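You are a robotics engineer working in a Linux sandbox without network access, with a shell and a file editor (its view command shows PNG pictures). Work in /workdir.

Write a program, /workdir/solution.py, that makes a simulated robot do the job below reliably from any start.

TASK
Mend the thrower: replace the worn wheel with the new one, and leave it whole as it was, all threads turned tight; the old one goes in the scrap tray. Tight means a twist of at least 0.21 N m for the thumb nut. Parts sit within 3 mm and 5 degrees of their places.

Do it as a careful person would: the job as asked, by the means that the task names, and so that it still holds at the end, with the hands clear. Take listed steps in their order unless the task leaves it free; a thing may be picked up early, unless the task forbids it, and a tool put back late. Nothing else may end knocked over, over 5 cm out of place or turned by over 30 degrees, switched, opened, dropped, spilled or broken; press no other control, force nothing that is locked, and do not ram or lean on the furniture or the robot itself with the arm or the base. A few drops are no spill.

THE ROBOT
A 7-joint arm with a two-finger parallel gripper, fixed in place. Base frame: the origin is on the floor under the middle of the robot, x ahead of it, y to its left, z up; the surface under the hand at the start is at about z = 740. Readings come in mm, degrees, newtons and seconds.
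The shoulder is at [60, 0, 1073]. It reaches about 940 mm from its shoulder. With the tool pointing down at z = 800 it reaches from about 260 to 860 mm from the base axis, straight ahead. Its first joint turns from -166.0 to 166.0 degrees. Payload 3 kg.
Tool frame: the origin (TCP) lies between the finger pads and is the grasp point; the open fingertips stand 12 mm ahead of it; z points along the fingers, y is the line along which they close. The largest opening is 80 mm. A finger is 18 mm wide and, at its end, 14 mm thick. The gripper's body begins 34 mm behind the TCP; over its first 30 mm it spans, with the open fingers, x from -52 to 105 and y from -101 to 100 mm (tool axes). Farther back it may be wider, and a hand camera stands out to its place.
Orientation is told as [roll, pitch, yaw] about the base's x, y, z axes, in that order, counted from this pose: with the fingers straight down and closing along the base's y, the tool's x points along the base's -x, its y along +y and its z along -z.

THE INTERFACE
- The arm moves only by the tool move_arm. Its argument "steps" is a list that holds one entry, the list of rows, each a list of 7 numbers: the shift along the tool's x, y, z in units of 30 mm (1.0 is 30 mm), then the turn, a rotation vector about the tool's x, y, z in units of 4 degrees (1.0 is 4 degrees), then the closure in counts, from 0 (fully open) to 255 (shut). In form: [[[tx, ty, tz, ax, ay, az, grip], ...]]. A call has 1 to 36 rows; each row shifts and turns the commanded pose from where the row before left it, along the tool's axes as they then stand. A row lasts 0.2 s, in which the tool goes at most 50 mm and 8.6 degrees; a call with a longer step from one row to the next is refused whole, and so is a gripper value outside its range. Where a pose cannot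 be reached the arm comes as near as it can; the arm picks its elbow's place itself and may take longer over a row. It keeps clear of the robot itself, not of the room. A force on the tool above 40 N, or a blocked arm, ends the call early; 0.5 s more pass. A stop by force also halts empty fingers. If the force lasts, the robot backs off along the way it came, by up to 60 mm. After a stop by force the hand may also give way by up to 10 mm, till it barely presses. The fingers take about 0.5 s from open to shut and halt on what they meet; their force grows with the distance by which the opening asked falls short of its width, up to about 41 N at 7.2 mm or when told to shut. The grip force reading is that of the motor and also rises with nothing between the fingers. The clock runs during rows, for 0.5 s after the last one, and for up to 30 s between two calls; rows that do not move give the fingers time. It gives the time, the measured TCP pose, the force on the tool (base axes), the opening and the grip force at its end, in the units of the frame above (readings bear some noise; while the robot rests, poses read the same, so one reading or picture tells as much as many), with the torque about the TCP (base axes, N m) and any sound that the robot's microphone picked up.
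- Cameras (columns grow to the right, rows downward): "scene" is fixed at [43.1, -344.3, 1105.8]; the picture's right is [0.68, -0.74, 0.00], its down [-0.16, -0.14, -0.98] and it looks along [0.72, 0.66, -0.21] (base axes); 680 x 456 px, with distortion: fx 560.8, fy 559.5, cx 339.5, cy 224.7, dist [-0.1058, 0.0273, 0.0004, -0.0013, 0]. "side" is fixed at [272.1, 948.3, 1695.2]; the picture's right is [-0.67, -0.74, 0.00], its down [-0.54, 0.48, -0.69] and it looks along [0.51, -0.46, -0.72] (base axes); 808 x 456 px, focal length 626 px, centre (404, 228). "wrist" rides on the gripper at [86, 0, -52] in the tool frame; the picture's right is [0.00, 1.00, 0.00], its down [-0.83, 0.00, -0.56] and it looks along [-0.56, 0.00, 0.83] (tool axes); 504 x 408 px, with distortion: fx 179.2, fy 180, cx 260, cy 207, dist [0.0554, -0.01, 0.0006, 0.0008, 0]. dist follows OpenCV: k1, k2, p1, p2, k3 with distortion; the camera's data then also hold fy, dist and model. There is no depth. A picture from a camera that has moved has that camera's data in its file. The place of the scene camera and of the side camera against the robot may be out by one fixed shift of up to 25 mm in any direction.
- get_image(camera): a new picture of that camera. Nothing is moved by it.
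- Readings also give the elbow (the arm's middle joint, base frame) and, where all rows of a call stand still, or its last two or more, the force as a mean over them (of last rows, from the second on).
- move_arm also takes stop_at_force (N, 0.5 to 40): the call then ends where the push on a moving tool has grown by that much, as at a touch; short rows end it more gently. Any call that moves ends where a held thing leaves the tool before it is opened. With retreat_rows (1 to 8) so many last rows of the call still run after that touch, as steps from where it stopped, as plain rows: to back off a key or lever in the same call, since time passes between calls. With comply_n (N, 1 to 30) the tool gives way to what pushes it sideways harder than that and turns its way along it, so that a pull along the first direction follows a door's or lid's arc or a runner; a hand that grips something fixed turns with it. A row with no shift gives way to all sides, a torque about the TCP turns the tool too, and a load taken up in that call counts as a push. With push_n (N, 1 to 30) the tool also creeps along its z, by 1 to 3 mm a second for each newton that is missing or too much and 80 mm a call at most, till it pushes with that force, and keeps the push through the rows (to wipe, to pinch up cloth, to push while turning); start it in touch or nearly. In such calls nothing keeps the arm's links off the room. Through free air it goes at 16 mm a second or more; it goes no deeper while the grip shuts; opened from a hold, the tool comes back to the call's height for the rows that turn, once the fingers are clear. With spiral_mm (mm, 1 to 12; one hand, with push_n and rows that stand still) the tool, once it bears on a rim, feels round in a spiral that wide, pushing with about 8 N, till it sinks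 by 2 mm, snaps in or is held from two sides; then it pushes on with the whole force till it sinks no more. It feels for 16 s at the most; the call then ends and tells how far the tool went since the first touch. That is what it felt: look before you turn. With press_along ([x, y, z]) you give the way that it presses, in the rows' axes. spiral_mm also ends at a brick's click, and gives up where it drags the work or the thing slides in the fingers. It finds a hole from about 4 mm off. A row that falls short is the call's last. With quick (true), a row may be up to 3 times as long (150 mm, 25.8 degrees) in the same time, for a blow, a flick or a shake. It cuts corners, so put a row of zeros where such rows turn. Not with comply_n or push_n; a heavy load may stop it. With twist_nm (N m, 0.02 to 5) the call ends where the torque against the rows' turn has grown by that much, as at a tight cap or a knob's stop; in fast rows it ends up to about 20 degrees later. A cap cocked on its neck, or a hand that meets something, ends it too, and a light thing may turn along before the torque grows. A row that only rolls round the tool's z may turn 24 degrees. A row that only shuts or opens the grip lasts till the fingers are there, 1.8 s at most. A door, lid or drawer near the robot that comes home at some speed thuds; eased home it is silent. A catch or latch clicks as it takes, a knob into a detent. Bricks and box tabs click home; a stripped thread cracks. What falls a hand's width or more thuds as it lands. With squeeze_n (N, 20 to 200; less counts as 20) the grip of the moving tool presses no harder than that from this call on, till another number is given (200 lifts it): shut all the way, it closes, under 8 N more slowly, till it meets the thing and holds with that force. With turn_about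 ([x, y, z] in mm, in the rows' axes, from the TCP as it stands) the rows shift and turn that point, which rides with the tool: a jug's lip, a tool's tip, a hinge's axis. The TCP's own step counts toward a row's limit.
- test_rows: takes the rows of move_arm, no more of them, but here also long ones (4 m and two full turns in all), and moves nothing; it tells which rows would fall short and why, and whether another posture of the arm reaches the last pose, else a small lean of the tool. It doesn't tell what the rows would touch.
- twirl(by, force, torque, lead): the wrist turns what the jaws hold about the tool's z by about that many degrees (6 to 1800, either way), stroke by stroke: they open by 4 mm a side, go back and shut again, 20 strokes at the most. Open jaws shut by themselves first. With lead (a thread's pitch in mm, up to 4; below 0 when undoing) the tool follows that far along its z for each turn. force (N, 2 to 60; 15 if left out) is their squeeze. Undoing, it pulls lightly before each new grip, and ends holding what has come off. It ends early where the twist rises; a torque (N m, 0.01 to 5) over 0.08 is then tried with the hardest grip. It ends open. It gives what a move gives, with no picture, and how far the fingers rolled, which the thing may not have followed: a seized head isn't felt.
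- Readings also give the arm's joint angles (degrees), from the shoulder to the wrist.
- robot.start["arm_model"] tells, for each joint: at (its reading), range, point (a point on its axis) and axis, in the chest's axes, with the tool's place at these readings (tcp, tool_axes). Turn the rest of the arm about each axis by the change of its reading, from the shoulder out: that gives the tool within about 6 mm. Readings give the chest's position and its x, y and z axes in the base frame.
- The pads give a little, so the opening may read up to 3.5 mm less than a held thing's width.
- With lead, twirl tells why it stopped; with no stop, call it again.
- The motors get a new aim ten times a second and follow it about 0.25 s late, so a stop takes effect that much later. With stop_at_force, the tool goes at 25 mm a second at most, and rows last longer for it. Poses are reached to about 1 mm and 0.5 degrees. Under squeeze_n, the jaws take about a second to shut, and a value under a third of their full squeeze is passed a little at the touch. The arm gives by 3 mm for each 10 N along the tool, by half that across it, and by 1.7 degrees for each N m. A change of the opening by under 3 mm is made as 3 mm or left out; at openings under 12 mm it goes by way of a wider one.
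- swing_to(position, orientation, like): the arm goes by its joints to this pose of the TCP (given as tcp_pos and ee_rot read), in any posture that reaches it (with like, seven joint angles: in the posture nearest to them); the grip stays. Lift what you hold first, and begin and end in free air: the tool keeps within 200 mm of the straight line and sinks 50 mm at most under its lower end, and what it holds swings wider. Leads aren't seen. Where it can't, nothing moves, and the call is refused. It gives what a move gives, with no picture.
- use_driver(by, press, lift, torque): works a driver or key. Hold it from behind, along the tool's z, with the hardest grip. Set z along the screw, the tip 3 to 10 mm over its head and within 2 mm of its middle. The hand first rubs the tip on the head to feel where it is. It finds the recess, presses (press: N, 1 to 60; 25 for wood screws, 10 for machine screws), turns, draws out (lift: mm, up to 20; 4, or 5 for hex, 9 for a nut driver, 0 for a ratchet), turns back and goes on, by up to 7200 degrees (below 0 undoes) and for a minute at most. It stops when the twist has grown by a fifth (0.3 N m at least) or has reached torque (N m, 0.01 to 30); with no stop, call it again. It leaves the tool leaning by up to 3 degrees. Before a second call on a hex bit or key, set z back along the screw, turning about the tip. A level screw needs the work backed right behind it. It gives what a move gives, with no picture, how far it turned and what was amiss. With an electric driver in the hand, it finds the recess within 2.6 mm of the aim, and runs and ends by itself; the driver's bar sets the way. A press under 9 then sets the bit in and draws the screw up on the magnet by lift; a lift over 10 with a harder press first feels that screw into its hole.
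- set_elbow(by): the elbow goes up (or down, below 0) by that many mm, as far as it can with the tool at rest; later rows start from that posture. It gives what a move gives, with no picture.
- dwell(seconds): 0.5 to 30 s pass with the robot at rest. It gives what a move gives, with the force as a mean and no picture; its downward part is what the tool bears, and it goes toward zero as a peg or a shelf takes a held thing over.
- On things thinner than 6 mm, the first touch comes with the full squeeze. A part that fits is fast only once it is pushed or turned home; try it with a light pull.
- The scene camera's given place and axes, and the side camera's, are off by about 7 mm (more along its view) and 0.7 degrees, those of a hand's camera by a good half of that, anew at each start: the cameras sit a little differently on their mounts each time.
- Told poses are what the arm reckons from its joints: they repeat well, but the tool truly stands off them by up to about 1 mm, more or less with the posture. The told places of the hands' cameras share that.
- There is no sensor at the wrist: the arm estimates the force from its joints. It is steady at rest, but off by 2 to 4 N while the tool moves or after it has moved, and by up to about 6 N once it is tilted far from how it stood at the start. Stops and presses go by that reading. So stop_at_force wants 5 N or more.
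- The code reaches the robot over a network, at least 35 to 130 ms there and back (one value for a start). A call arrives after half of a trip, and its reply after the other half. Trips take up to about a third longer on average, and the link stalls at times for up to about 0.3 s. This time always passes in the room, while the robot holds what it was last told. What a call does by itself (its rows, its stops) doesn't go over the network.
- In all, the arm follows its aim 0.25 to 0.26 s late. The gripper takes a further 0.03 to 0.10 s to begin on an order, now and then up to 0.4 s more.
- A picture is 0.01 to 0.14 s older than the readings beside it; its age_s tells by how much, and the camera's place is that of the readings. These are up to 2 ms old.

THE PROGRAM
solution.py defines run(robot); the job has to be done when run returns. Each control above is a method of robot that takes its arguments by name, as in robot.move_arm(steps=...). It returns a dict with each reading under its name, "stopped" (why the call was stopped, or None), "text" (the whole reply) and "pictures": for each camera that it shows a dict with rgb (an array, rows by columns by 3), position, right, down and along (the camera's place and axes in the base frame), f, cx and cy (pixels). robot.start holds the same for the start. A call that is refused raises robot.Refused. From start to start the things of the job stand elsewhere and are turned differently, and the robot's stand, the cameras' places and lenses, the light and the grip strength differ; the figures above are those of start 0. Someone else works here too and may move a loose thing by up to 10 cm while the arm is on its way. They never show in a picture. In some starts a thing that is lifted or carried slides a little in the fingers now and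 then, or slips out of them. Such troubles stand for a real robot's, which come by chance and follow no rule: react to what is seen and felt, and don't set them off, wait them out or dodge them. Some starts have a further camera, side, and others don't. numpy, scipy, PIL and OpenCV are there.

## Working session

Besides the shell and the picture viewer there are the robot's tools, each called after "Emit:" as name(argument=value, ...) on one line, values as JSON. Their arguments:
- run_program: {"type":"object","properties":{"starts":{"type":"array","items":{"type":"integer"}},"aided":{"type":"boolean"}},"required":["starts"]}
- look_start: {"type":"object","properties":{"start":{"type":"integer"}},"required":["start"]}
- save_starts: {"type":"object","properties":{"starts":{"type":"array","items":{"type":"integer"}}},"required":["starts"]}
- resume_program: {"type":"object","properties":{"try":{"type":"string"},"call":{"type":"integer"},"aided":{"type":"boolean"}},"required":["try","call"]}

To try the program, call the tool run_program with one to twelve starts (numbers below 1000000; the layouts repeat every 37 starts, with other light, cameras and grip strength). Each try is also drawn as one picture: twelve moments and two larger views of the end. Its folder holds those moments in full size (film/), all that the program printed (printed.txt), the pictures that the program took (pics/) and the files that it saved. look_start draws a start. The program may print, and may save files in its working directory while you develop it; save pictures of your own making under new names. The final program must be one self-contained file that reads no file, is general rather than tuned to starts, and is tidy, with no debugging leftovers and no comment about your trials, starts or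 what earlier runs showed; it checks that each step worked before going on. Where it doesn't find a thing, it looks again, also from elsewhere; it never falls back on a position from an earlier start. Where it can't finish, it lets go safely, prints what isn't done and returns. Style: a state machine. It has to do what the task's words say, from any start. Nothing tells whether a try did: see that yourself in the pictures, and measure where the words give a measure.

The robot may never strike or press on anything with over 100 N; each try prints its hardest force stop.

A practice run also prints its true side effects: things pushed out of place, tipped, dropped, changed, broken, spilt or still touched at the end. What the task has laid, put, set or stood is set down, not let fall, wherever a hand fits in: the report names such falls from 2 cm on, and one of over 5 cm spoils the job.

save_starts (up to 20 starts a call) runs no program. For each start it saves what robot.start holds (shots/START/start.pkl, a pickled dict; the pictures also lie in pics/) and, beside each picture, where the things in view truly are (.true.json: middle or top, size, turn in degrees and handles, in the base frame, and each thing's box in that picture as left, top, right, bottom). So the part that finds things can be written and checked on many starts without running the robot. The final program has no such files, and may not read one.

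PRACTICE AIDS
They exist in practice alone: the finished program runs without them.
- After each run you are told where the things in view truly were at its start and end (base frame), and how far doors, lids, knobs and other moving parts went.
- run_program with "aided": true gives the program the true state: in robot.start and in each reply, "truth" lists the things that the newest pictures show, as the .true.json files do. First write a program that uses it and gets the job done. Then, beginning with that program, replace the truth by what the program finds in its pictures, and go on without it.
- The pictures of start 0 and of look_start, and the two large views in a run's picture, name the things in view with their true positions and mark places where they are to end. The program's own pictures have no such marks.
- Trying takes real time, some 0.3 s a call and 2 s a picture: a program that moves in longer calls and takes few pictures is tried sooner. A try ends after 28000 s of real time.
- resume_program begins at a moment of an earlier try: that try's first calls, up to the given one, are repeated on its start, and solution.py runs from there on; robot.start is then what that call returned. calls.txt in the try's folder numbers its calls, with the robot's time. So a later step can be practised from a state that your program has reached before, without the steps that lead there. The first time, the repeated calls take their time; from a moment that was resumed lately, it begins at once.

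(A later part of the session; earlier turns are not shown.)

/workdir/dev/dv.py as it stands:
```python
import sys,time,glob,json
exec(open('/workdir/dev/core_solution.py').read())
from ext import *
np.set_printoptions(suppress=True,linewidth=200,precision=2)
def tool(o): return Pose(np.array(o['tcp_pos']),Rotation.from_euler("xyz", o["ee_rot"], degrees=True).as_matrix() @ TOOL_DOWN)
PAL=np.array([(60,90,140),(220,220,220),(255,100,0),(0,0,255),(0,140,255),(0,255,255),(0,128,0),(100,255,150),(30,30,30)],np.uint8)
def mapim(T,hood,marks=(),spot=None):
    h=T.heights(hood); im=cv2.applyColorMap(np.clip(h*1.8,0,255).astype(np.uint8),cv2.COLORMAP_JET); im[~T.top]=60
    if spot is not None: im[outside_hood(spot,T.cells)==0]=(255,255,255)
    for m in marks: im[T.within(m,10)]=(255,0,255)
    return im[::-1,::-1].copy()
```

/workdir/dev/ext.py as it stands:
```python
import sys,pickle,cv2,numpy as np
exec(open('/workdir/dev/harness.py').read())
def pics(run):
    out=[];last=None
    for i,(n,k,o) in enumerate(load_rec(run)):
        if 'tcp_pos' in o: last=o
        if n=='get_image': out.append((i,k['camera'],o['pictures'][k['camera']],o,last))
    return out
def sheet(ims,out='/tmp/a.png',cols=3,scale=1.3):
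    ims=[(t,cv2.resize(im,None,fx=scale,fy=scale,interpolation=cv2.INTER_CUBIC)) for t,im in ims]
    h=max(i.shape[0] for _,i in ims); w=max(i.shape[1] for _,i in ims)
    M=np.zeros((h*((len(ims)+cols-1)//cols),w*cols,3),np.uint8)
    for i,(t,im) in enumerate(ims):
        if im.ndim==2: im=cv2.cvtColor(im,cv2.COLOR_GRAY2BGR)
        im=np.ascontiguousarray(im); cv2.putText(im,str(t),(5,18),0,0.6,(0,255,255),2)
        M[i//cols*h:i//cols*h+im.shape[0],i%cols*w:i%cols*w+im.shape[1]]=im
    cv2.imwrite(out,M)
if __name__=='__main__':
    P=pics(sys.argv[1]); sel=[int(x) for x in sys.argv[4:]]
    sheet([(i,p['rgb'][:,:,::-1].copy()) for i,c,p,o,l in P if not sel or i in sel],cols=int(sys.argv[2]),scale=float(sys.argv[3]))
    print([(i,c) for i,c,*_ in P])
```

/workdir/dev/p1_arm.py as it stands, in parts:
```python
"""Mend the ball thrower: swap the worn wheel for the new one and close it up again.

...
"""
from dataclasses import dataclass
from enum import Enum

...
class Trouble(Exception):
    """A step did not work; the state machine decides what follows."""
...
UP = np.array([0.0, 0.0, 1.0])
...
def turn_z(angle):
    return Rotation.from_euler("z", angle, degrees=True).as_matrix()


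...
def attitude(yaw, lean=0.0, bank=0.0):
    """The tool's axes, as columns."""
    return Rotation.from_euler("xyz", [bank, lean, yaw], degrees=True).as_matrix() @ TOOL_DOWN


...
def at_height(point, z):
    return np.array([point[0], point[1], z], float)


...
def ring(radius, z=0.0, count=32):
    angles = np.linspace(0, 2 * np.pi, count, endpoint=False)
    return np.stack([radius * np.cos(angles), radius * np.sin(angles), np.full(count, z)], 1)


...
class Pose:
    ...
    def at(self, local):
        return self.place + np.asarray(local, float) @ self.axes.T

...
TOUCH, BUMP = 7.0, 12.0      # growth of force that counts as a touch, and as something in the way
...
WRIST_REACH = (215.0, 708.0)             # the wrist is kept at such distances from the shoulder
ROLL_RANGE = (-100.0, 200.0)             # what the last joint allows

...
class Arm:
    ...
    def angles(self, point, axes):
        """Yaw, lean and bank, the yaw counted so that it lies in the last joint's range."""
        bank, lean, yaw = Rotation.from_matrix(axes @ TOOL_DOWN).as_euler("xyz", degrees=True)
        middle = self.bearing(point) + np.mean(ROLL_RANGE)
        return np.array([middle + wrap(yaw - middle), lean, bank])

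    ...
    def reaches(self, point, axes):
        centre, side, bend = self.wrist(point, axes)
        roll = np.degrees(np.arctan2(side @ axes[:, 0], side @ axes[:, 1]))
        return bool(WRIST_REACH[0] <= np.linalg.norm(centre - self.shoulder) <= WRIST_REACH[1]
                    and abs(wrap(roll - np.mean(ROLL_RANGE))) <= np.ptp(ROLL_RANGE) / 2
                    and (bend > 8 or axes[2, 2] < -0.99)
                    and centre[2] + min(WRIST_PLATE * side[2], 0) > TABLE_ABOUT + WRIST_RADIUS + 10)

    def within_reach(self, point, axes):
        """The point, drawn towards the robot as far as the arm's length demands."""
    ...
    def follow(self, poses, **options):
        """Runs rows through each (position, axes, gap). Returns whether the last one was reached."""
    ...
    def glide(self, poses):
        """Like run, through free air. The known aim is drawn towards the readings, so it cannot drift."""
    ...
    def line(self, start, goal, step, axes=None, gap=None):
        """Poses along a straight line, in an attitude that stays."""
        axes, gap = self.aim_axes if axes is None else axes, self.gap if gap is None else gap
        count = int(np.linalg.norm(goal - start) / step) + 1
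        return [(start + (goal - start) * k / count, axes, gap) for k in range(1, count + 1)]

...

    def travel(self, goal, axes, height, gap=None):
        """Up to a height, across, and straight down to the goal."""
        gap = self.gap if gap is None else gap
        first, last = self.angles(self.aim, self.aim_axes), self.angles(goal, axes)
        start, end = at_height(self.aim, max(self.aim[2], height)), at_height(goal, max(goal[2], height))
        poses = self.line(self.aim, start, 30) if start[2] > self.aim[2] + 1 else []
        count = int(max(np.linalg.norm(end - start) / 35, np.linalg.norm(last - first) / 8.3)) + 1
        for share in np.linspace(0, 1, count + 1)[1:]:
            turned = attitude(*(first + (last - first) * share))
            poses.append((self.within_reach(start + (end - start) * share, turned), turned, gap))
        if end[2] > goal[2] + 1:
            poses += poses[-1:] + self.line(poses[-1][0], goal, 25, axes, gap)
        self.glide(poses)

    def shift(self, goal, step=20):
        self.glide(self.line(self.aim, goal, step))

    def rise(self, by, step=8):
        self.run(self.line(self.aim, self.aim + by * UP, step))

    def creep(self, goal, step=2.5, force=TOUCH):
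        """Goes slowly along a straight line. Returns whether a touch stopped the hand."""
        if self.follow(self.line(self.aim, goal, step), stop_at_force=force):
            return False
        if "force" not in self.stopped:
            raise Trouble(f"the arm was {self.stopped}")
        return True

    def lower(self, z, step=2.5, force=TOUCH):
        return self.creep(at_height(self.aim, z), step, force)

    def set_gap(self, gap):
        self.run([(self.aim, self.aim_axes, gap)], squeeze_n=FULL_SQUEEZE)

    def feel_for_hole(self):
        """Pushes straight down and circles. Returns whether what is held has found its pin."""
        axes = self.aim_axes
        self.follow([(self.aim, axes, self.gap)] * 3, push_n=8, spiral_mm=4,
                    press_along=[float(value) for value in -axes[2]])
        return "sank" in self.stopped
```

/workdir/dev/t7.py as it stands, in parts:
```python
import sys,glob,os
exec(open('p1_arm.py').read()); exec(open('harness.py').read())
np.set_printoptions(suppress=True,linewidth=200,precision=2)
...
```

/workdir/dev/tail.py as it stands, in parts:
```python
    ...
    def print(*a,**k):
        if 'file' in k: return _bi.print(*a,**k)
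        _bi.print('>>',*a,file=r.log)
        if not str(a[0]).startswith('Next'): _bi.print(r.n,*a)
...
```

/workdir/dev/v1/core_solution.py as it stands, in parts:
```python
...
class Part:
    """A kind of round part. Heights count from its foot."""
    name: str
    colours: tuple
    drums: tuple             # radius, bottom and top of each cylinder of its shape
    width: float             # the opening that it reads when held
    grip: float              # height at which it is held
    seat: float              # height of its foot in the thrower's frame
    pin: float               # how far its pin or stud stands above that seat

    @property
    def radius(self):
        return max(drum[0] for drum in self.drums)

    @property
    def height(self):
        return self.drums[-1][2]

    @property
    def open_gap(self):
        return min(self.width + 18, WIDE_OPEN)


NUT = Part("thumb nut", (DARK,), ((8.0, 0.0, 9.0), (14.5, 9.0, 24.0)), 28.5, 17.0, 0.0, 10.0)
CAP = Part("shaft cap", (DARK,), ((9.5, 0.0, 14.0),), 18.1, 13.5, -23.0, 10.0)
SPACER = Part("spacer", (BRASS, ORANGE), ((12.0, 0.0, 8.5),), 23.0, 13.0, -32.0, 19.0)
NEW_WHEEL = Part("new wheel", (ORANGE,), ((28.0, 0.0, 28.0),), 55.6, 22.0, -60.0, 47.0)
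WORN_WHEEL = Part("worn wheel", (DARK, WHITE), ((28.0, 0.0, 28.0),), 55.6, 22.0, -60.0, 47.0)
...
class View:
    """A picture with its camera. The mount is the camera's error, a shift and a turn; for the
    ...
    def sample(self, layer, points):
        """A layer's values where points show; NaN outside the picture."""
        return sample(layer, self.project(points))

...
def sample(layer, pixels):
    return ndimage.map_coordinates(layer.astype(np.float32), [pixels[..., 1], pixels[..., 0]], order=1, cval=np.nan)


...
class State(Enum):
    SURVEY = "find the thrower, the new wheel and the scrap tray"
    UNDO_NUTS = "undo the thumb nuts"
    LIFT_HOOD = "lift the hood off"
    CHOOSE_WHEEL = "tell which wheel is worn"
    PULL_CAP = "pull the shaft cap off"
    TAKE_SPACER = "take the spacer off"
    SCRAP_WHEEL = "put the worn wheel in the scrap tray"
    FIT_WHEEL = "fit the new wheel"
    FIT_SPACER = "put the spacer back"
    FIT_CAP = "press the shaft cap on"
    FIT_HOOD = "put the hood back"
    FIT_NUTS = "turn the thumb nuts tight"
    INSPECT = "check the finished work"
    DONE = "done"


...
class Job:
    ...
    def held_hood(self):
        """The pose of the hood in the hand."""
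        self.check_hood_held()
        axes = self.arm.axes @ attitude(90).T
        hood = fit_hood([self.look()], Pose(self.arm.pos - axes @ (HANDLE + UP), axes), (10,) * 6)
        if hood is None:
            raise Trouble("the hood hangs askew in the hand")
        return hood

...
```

View /tmp/a.png

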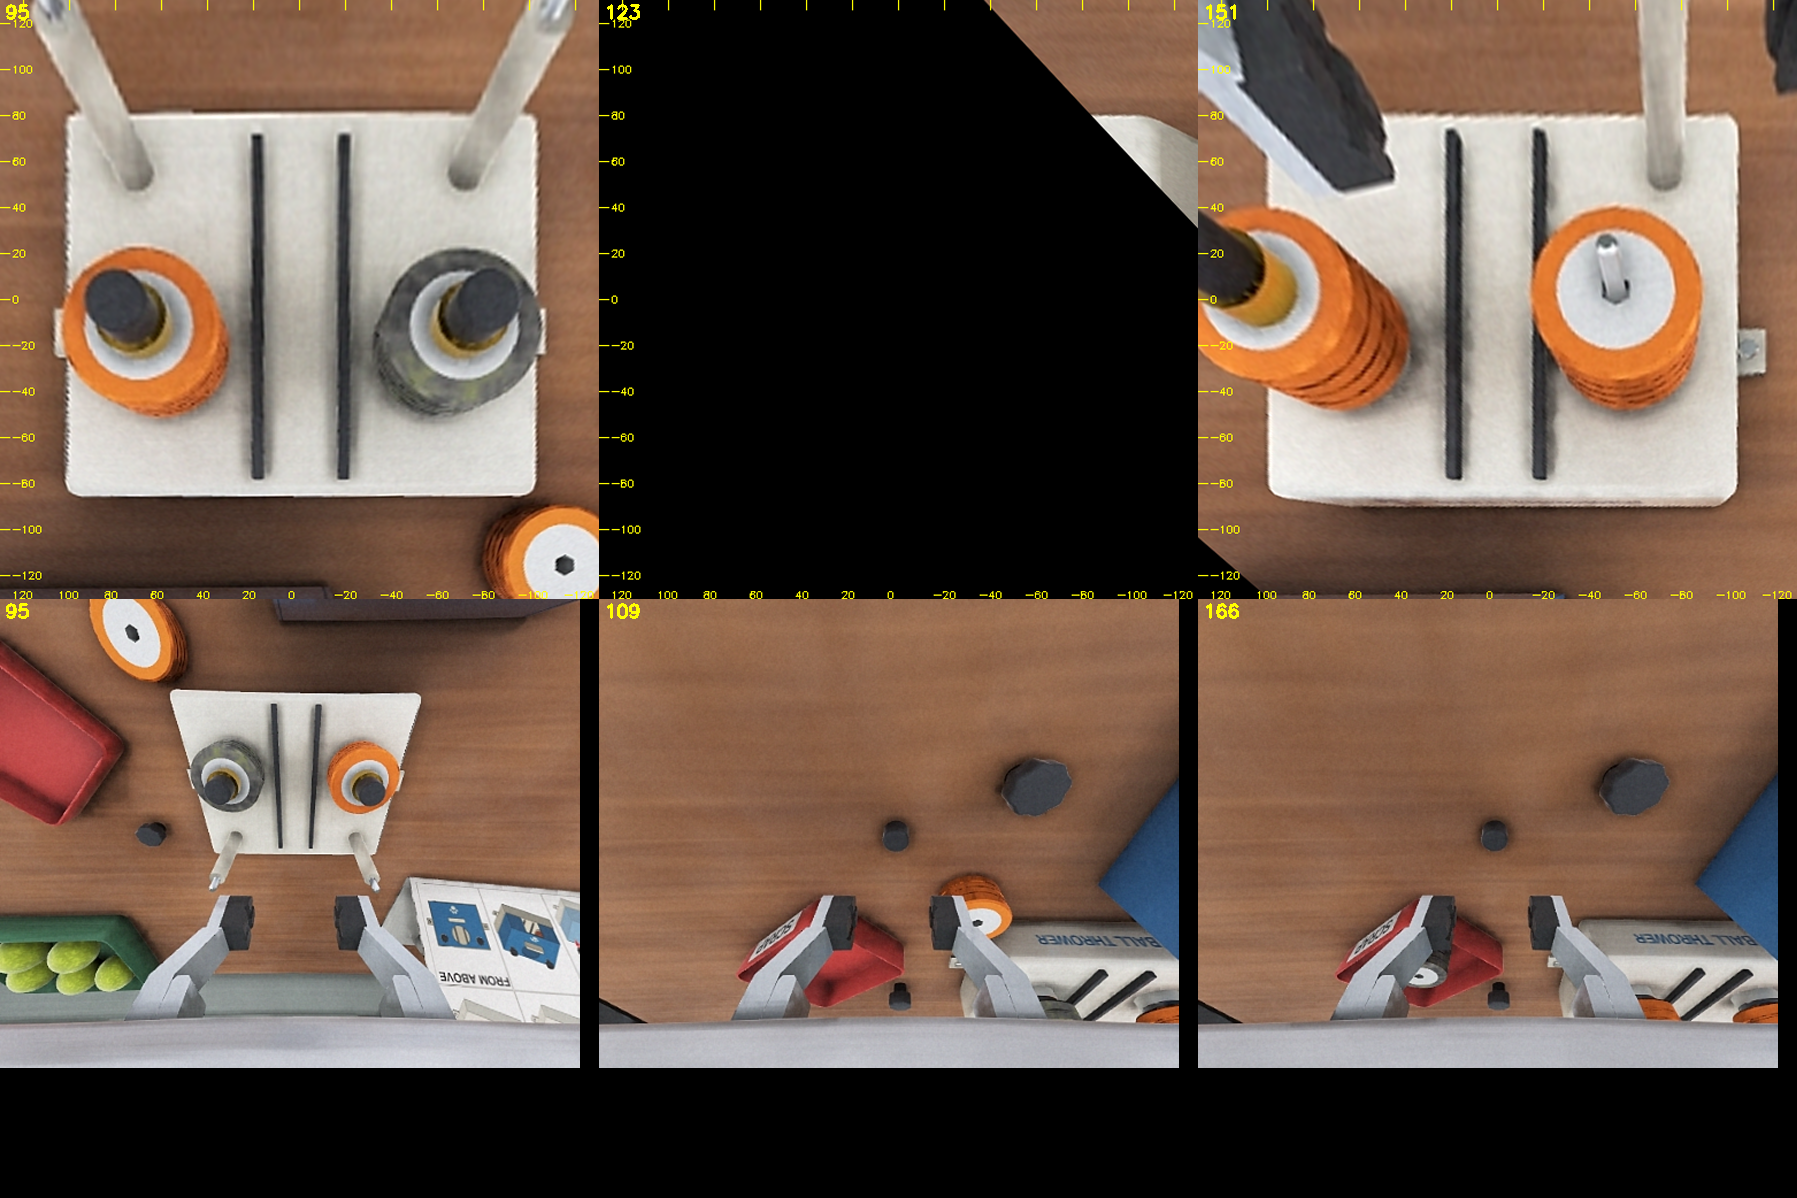

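```bash
cd /workdir/dev; python - <<'E'
s=open('p1_arm.py').read()
s=s.replace('''ROLL_RANGE = (-100.0, 200.0)             # what the last joint allows''','''ROLL_RANGE = (-100.0, 215.0)             # what the last joint allows, with some help from the elbow''')
s=s.replace("roll = np.degrees(np.arctan2(side @ axes[:, 0], side @ axes[:, 1]))","roll = -np.degrees(np.arctan2(side @ axes[:, 0], side @ axes[:, 1]))")
a=s.index("    def travel(");b=s.index("    def set_gap(")
s=s[:a]+'''    def travel(self, goal, axes, height, gap=None):
        """Up to a height, across, and gently down to the goal. Steep leans are kept for the ends."""
        gap = self.gap if gap is None else gap
        start, end = at_height(self.aim, max(self.aim[2], height)), at_height(goal, max(goal[2], height))
        poses = self.line(self.aim, start, 30) if start[2] > self.aim[2] + 1 else []
        poses += poses[-1:]
        first, last = self.angles(self.aim, self.aim_axes), self.angles(goal, axes)
        eased = [angles * (1, -8 < angles[1] < 32, 1) for angles in (first, last)]
        stops = np.hstack([[start, start, end, end], [first, *eased, last]])
        for here, there in zip(stops, stops[1:]):
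            count = int(np.ceil(max(np.linalg.norm((there - here)[:3]) / 35, np.linalg.norm((there - here)[3:]) / 8.3)))
            for stop in np.linspace(here, there, count + 1)[1:]:
                poses.append((self.within_reach(stop[:3], attitude(*stop[3:])), attitude(*stop[3:]), gap))
        self.glide(poses or [(end, axes, gap)])
        if end[2] > goal[2] + 1:
            self.approach(goal)

    def rise(self, by, step=8):
        self.run(self.line(self.aim, self.aim + by * UP, step))

    def creep(self, goal, step=2.5, force=TOUCH):
        """Goes slowly along a straight line. Returns whether a touch stopped the hand."""
        if self.follow(self.line(self.aim, goal, step), stop_at_force=force):
            return False
        if "force" not in self.stopped:
            raise Trouble(f"the arm was {self.stopped}")
        return True

    def approach(self, goal, short=2.5, force=BUMP):
        """Goes carefully along a straight line on which nothing should be in the way."""
        for _ in range(2):
            if not self.creep(goal, 5, force) or np.linalg.norm(self.pos - goal) < short:
                return
        raise Trouble("something is in the hand's way")

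    def touch_down(self, expected, beyond=8.0):
        """Lowers the hand until it bears on something. Returns how far above the expected height."""
        for _ in range(4):
            before = self.pos[2]
            touched = self.creep(at_height(self.aim, expected - beyond))
            if not touched or not expected + 2 < self.pos[2] < before - 1:
                break
        return self.pos[2] - expected

'''+s[b:]
open('p1_arm.py','w').write(s)
E
cat > p2_parts.py <<'E'


# ---------------------------------------------------------------------------- the thrower
# Its own frame has the origin in the middle of the hood's top, x towards the back, y to the left.
HOOD_HALF = np.array([82.0, 102.1])
HOOD_TOP = 115.0             # above the table, when it is on the thrower
HOOD_HEIGHT = 72.0
HANDLE = np.array([-14.0, 0.0, 14.0])                   # where it is held
HANDLE_WIDTH = 15.0
BALL_HOLE = (40.0, 0.0, 35.0, 35.0)                     # middle and half axes
PAW = [(-62.85, 0.0, 8.2, 9.15), (-45.5, 5.55, 5.8, 4.2), (-45.5, -5.55, 5.8, 4.2),
       (-53.75, 13.5, 4.9, 3.9), (-53.75, -13.5, 4.9, 3.9)]
STUDS = [(56.0, -72.0), (56.0, 72.0)]
SHAFTS = [(-25.0, -57.0), (-25.0, 57.0)]
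TRAY_HALF, TRAY_FLOOR, TRAY_RIM = np.array([67.0, 57.0]), 4.0, 30.0
PITCH, THREAD_LENGTH = 1.0, 6.0
TIGHT = 0.21                 # N m


def spaced(low, high):
    return np.linspace(low, high, int((high - low) / 4) + 2)


def block(middle, half, low, high):
    """A solid is a cloud of points on its surface; this one is a box."""
    lines = spaced(-half[0], half[0]), spaced(-half[1], half[1]), spaced(low, high)
    grid = np.stack(np.meshgrid(*lines, indexing="ij"), -1)
    skin = np.ones(grid.shape[:3], bool)
    skin[1:-1, 1:-1, :-1] = False
    return grid[skin] + (*middle, 0)


def drum(middle, radius, low, high):
    rings = [(radius, z) for z in spaced(low, high)] + [(r, z) for r in spaced(0, radius) for z in (low, high)]
    return np.vstack([ring(r, z, int(1.6 * r) + 6) for r, z in rings]) + (*middle, 0)


BASE_SOLIDS = [block((0, 0), HOOD_HALF, -HOOD_TOP, -HOOD_HEIGHT),
               *[block((0, y), (12, 14), -HOOD_TOP, 6 - HOOD_TOP) for y in (-116, 116)],             # feet
               *[block((0, y), (76, 2.5), -HOOD_HEIGHT, 5 - HOOD_HEIGHT) for y in (-18.5, 18.5)],    # rails
               *[drum(xy, 7, -HOOD_HEIGHT, 8) for xy in STUDS],
               *[drum(xy, *size) for xy in SHAFTS for size in ((4, -60, -13), (11, -HOOD_HEIGHT, -60))]]
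HOOD_SOLIDS = [block((0, 0), HOOD_HALF, -HOOD_HEIGHT, 0), block(HANDLE[:2], (9, 36), 0, 24),
               drum(BALL_HOLE[:2], BALL_HOLE[2], 0, 4)]
TRAY_SOLIDS = [block((0, 0), TRAY_HALF, 0, TRAY_FLOOR),
               *[block(side * (TRAY_HALF - 3), np.where(side, 3, TRAY_HALF), 0, TRAY_RIM)
                 for side in np.array([(1, 0), (-1, 0), (0, 1), (0, -1)])]]

# Colours as log ratios (red/green, green/blue), counted from those of the table's wood.
# Dark is the hue of white at low brightness.
WOOD, WHITE, BLUE, RED, ORANGE, BRASS, GREEN, LIME, DARK = range(9)
HUES = np.array([(0.0, 0.0), (-0.35, -0.28), (-0.85, -0.55), (0.6, -0.24),
                 (0.33, 0.45), (-0.03, 0.62), (-0.72, -0.05), (-0.5, 0.5)], np.float32)


@dataclass(frozen=True)
class Part:
    """A kind of round part. Heights count from its foot."""
    name: str
    colours: tuple
    drums: tuple             # radius, bottom and top of each cylinder of its shape, the widest last
    width: float             # the opening that it reads when held
    grip: float              # height at which it is held when upright
    seat: float              # height of its foot in the thrower's frame
    pin: float               # how far its pin or stud stands above that seat
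    stances: tuple = (0, 90)  # tilts in which it can lie; without 180, both its ends are alike
    hub: float = 0.0         # radius of a white middle

    @property
    def radius(self):
        return self.drums[-1][0]

    @property
    def height(self):
        return self.drums[-1][2]

    @cached_property
    def rims(self):
        return np.array([np.vstack([ring(radius, z) for z in heights]) for radius, *heights in self.drums])

    @cached_property
    def solid(self):
        return np.vstack([drum((0, 0), *size) for size in self.drums])

    def resting(self, place, axes):
        """Its pose on a level, with its middle over a place on that level."""
        foot = place - self.height / 2 * axes[:, 2]
        return Pose(at_height(foot, place[2] - (self.rims @ axes[2]).min()), axes)

    def ground(self, pose):
        """The place under its middle, level with its lowest point."""
        return at_height(pose.at(self.height / 2 * UP), pose.at(self.rims)[..., 2].min())


NUT = Part("thumb nut", (DARK,), ((8.0, 0.0, 9.0), (14.5, 9.0, 24.0)), 28.5, 17.0, 0.0, 10.0, (0, 54, 90, 180))
CAP = Part("shaft cap", (DARK,), ((9.5, 0.0, 14.0),), 18.1, 13.5, -23.0, 10.0, (0, 90, 180))
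SPACER = Part("spacer", (BRASS, ORANGE), ((12.0, 0.0, 8.5),), 23.0, 13.0, -32.0, 19.0)
NEW_WHEEL = Part("new wheel", (ORANGE,), ((28.0, 0.0, 28.0),), 55.6, 22.0, -60.0, 47.0, hub=18.0)
WORN_WHEEL = replace(NEW_WHEEL, name="worn wheel", colours=(DARK, LIME, GREEN))


class Where(Enum):
    SEATED = "on its seat in the thrower"
    TIGHT = "turned tight"
    HELD = "in the hand"
    PARKED = "upright on the table, with room round it"
    SCRAPPED = "in the scrap tray"
    ASTRAY = "found somewhere else"
    LOST = "not where it should be"


@dataclass(eq=False)
class Thing:
    """One part, with its seat and its last known pose; while it is held, that is in the tool's frame."""
    part: Part
    home: np.ndarray
    pose: Pose
    where: Where = Where.SEATED
    width: float = 0.0       # across it, the way it is held
    undone: float = 0.0      # how far a nut has been turned up its thread

    @classmethod
    def seated(cls, part, thrower, xy):
        home = thrower.at((*xy, part.seat))
        return cls(part, home, Pose(home, np.eye(3)))

    @property
    def ground(self):
        return self.part.ground(self.pose)
E
sed -i 's/^from dataclasses import dataclass$/from dataclasses import dataclass, replace/; s/^from enum import Enum$/from enum import Enum\nfrom functools import cached_property/' p1_arm.py
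cat > t9.py <<'E'
# colour classes inside truth outlines of parts
from dv import *
import collections
names={'worn wheel':WORN_WHEEL}
ims=[]
for run,calls in (('017_start27',(95,137,297)),('017_start6',None),('017_start19',None),('017_start29',(264,)),('017_start30',None),('017_start34',None)):
    log=[l for l in open(f'/workdir/runs/{run}/log.txt') if ' PIC' in l]
    calls=calls or [int(l.split()[0]) for l in log if 'scrap_wheel/look_down' in l][:1]
    P={i:(p,o,l) for i,c,p,o,l in pics(run)}
    for i in calls:
        p,o,l=P[i]; v=View(p,tool=tool(l),gap=l['opening'])
        ims+=[(run+str(i),p['rgb'][:250,130:380,::-1].copy()),('',PAL[v.colours][:250,130:380].copy())]
sheet(ims,cols=6,scale=1.2)
E
python t9.py
```

```text
(no output)
```

View /tmp/a.png

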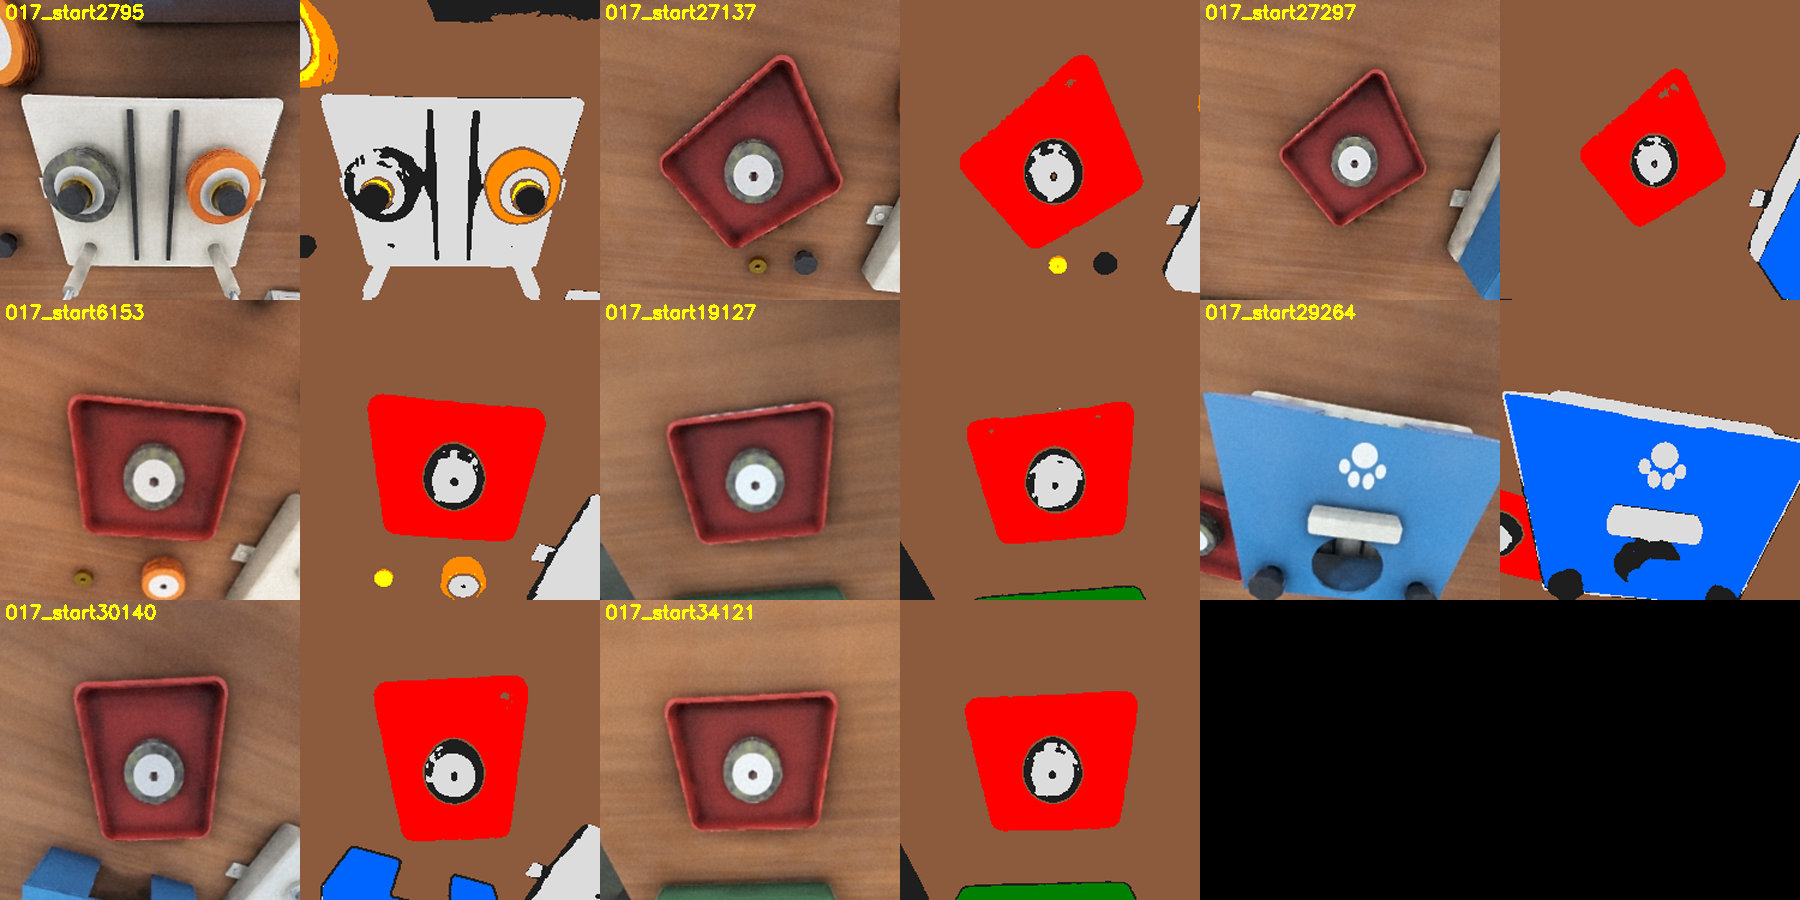

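```bash
cd /workdir/dev; cat > t9.py <<'E'
from dv import *
import re,os
def info(run):
    t=open(f'/workdir/runs/{run}/printed.txt').read().splitlines()[-1]
    n=[float(x) for x in re.findall(r'-?\d+\.?\d*',t.split('thrower')[1])]
    return Pose(np.array(n[:3]),turn_z(n[3])),np.array(n[4:10])
if __name__=='__main__':
  for run in sorted(r for r in os.listdir('/workdir/runs') if r[:3] in('016','017')):
    try: T,m=info(run)
    except Exception as e: continue
    log=[l for l in open(f'/workdir/runs/{run}/log.txt') if ' PIC' in l]
    P={i:(p,o,l) for i,c,p,o,l in pics(run)}
    out=[]
    for key,items in (('choose_wheel',[('worn',(-25,-57,-32),23),('cap',(-25,-57,-9),5),('base',(30,-50,-72),8)]),('survey/look ',[('nut',(56,-72,24),8)])):
        c=[int(l.split()[0]) for l in log if key in l]
        if not c: continue
        p,o,l=P[c[0]]; v=View(p,m,tool(l),l['opening'])
        light=np.log(cv2.GaussianBlur(v.rgb,(0,0),.7)+10).mean(2); wl=np.median(light[v.colours==WOOD])
        for nm,c,r in items: out.append(f"{nm} {np.nanpercentile(v.sample(light-wl,T.at(c)+ring(r)),[10,50,90])}")
    print(run,*out)
E
python t9.py
```

```text
016_start0 worn [-0.28 -0.15  0.1 ] cap [-0.45 -0.43 -0.42] base [0.61 0.64 0.66] nut [-0.45 -0.43 -0.41]
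016_start1 nut [0.11 0.12 0.13]
016_start19 worn [-0.35 -0.14  0.08] cap [-0.46 -0.42 -0.38] base [0.6  0.66 0.69] nut [-0.47 -0.45 -0.43]
016_start20 worn [-0.33 -0.12  0.11] cap [-0.45 -0.43 -0.41] base [0.61 0.66 0.68] nut [-0.47 -0.43 -0.41]
016_start27 nut [0.13 0.14 0.15]
016_start3 worn [-0.31 -0.1   0.14] cap [-0.43 -0.41 -0.39] base [0.61 0.66 0.69] nut [-0.48 -0.46 -0.44]
017_start1 worn [-0.33 -0.11  0.12] cap [-0.43 -0.4  -0.38] base [0.64 0.69 0.72] nut [-0.45 -0.42 -0.4 ]
017_start10 worn [-0.3  -0.12  0.14] cap [-0.44 -0.43 -0.39] base [0.61 0.65 0.67] nut [-0.48 -0.45 -0.42]
017_start19 worn [-0.34 -0.15  0.06] cap [-0.46 -0.43 -0.4 ] base [0.61 0.66 0.69] nut [-0.47 -0.45 -0.42]
017_start25 worn [-0.28 -0.12  0.14] cap [-0.42 -0.4  -0.38] base [0.59 0.61 0.63] nut [-0.51 -0.48 -0.46]
017_start27 worn [-0.22 -0.07  0.15] cap [-0.44 -0.4  -0.36] base [0.65 0.67 0.69] nut [-0.46 -0.44 -0.41]
017_start28 worn [-0.24 -0.09  0.14] cap [-0.45 -0.43 -0.41] base [0.61 0.67 0.7 ] nut [-0.5  -0.48 -0.45]
017_start29 worn [-0.29 -0.09  0.11] cap [-0.47 -0.43 -0.38] base [0.58 0.64 0.65] nut [-0.48 -0.47 -0.42]
017_start30 worn [-0.28 -0.07  0.15] cap [-0.42 -0.39 -0.38] base [0.59 0.62 0.63] nut [-0.45 -0.43 -0.41]
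017_start34 worn [-0.29 -0.11  0.1 ] cap [-0.45 -0.43 -0.42] base [0.58 0.61 0.64] nut [-0.47 -0.45 -0.44]
017_start36 worn [-0.25 -0.11  0.11] cap [-0.45 -0.42 -0.41] base [0.63 0.66 0.69] nut [-0.49 -0.46 -0.44]
017_start4 nut [-0.48 -0.45 -0.43]
017_start6 worn [-0.34 -0.1   0.14] cap [-0.47 -0.44 -0.42] base [0.59 0.65 0.68] nut [-0.49 -0.45 -0.43]
```

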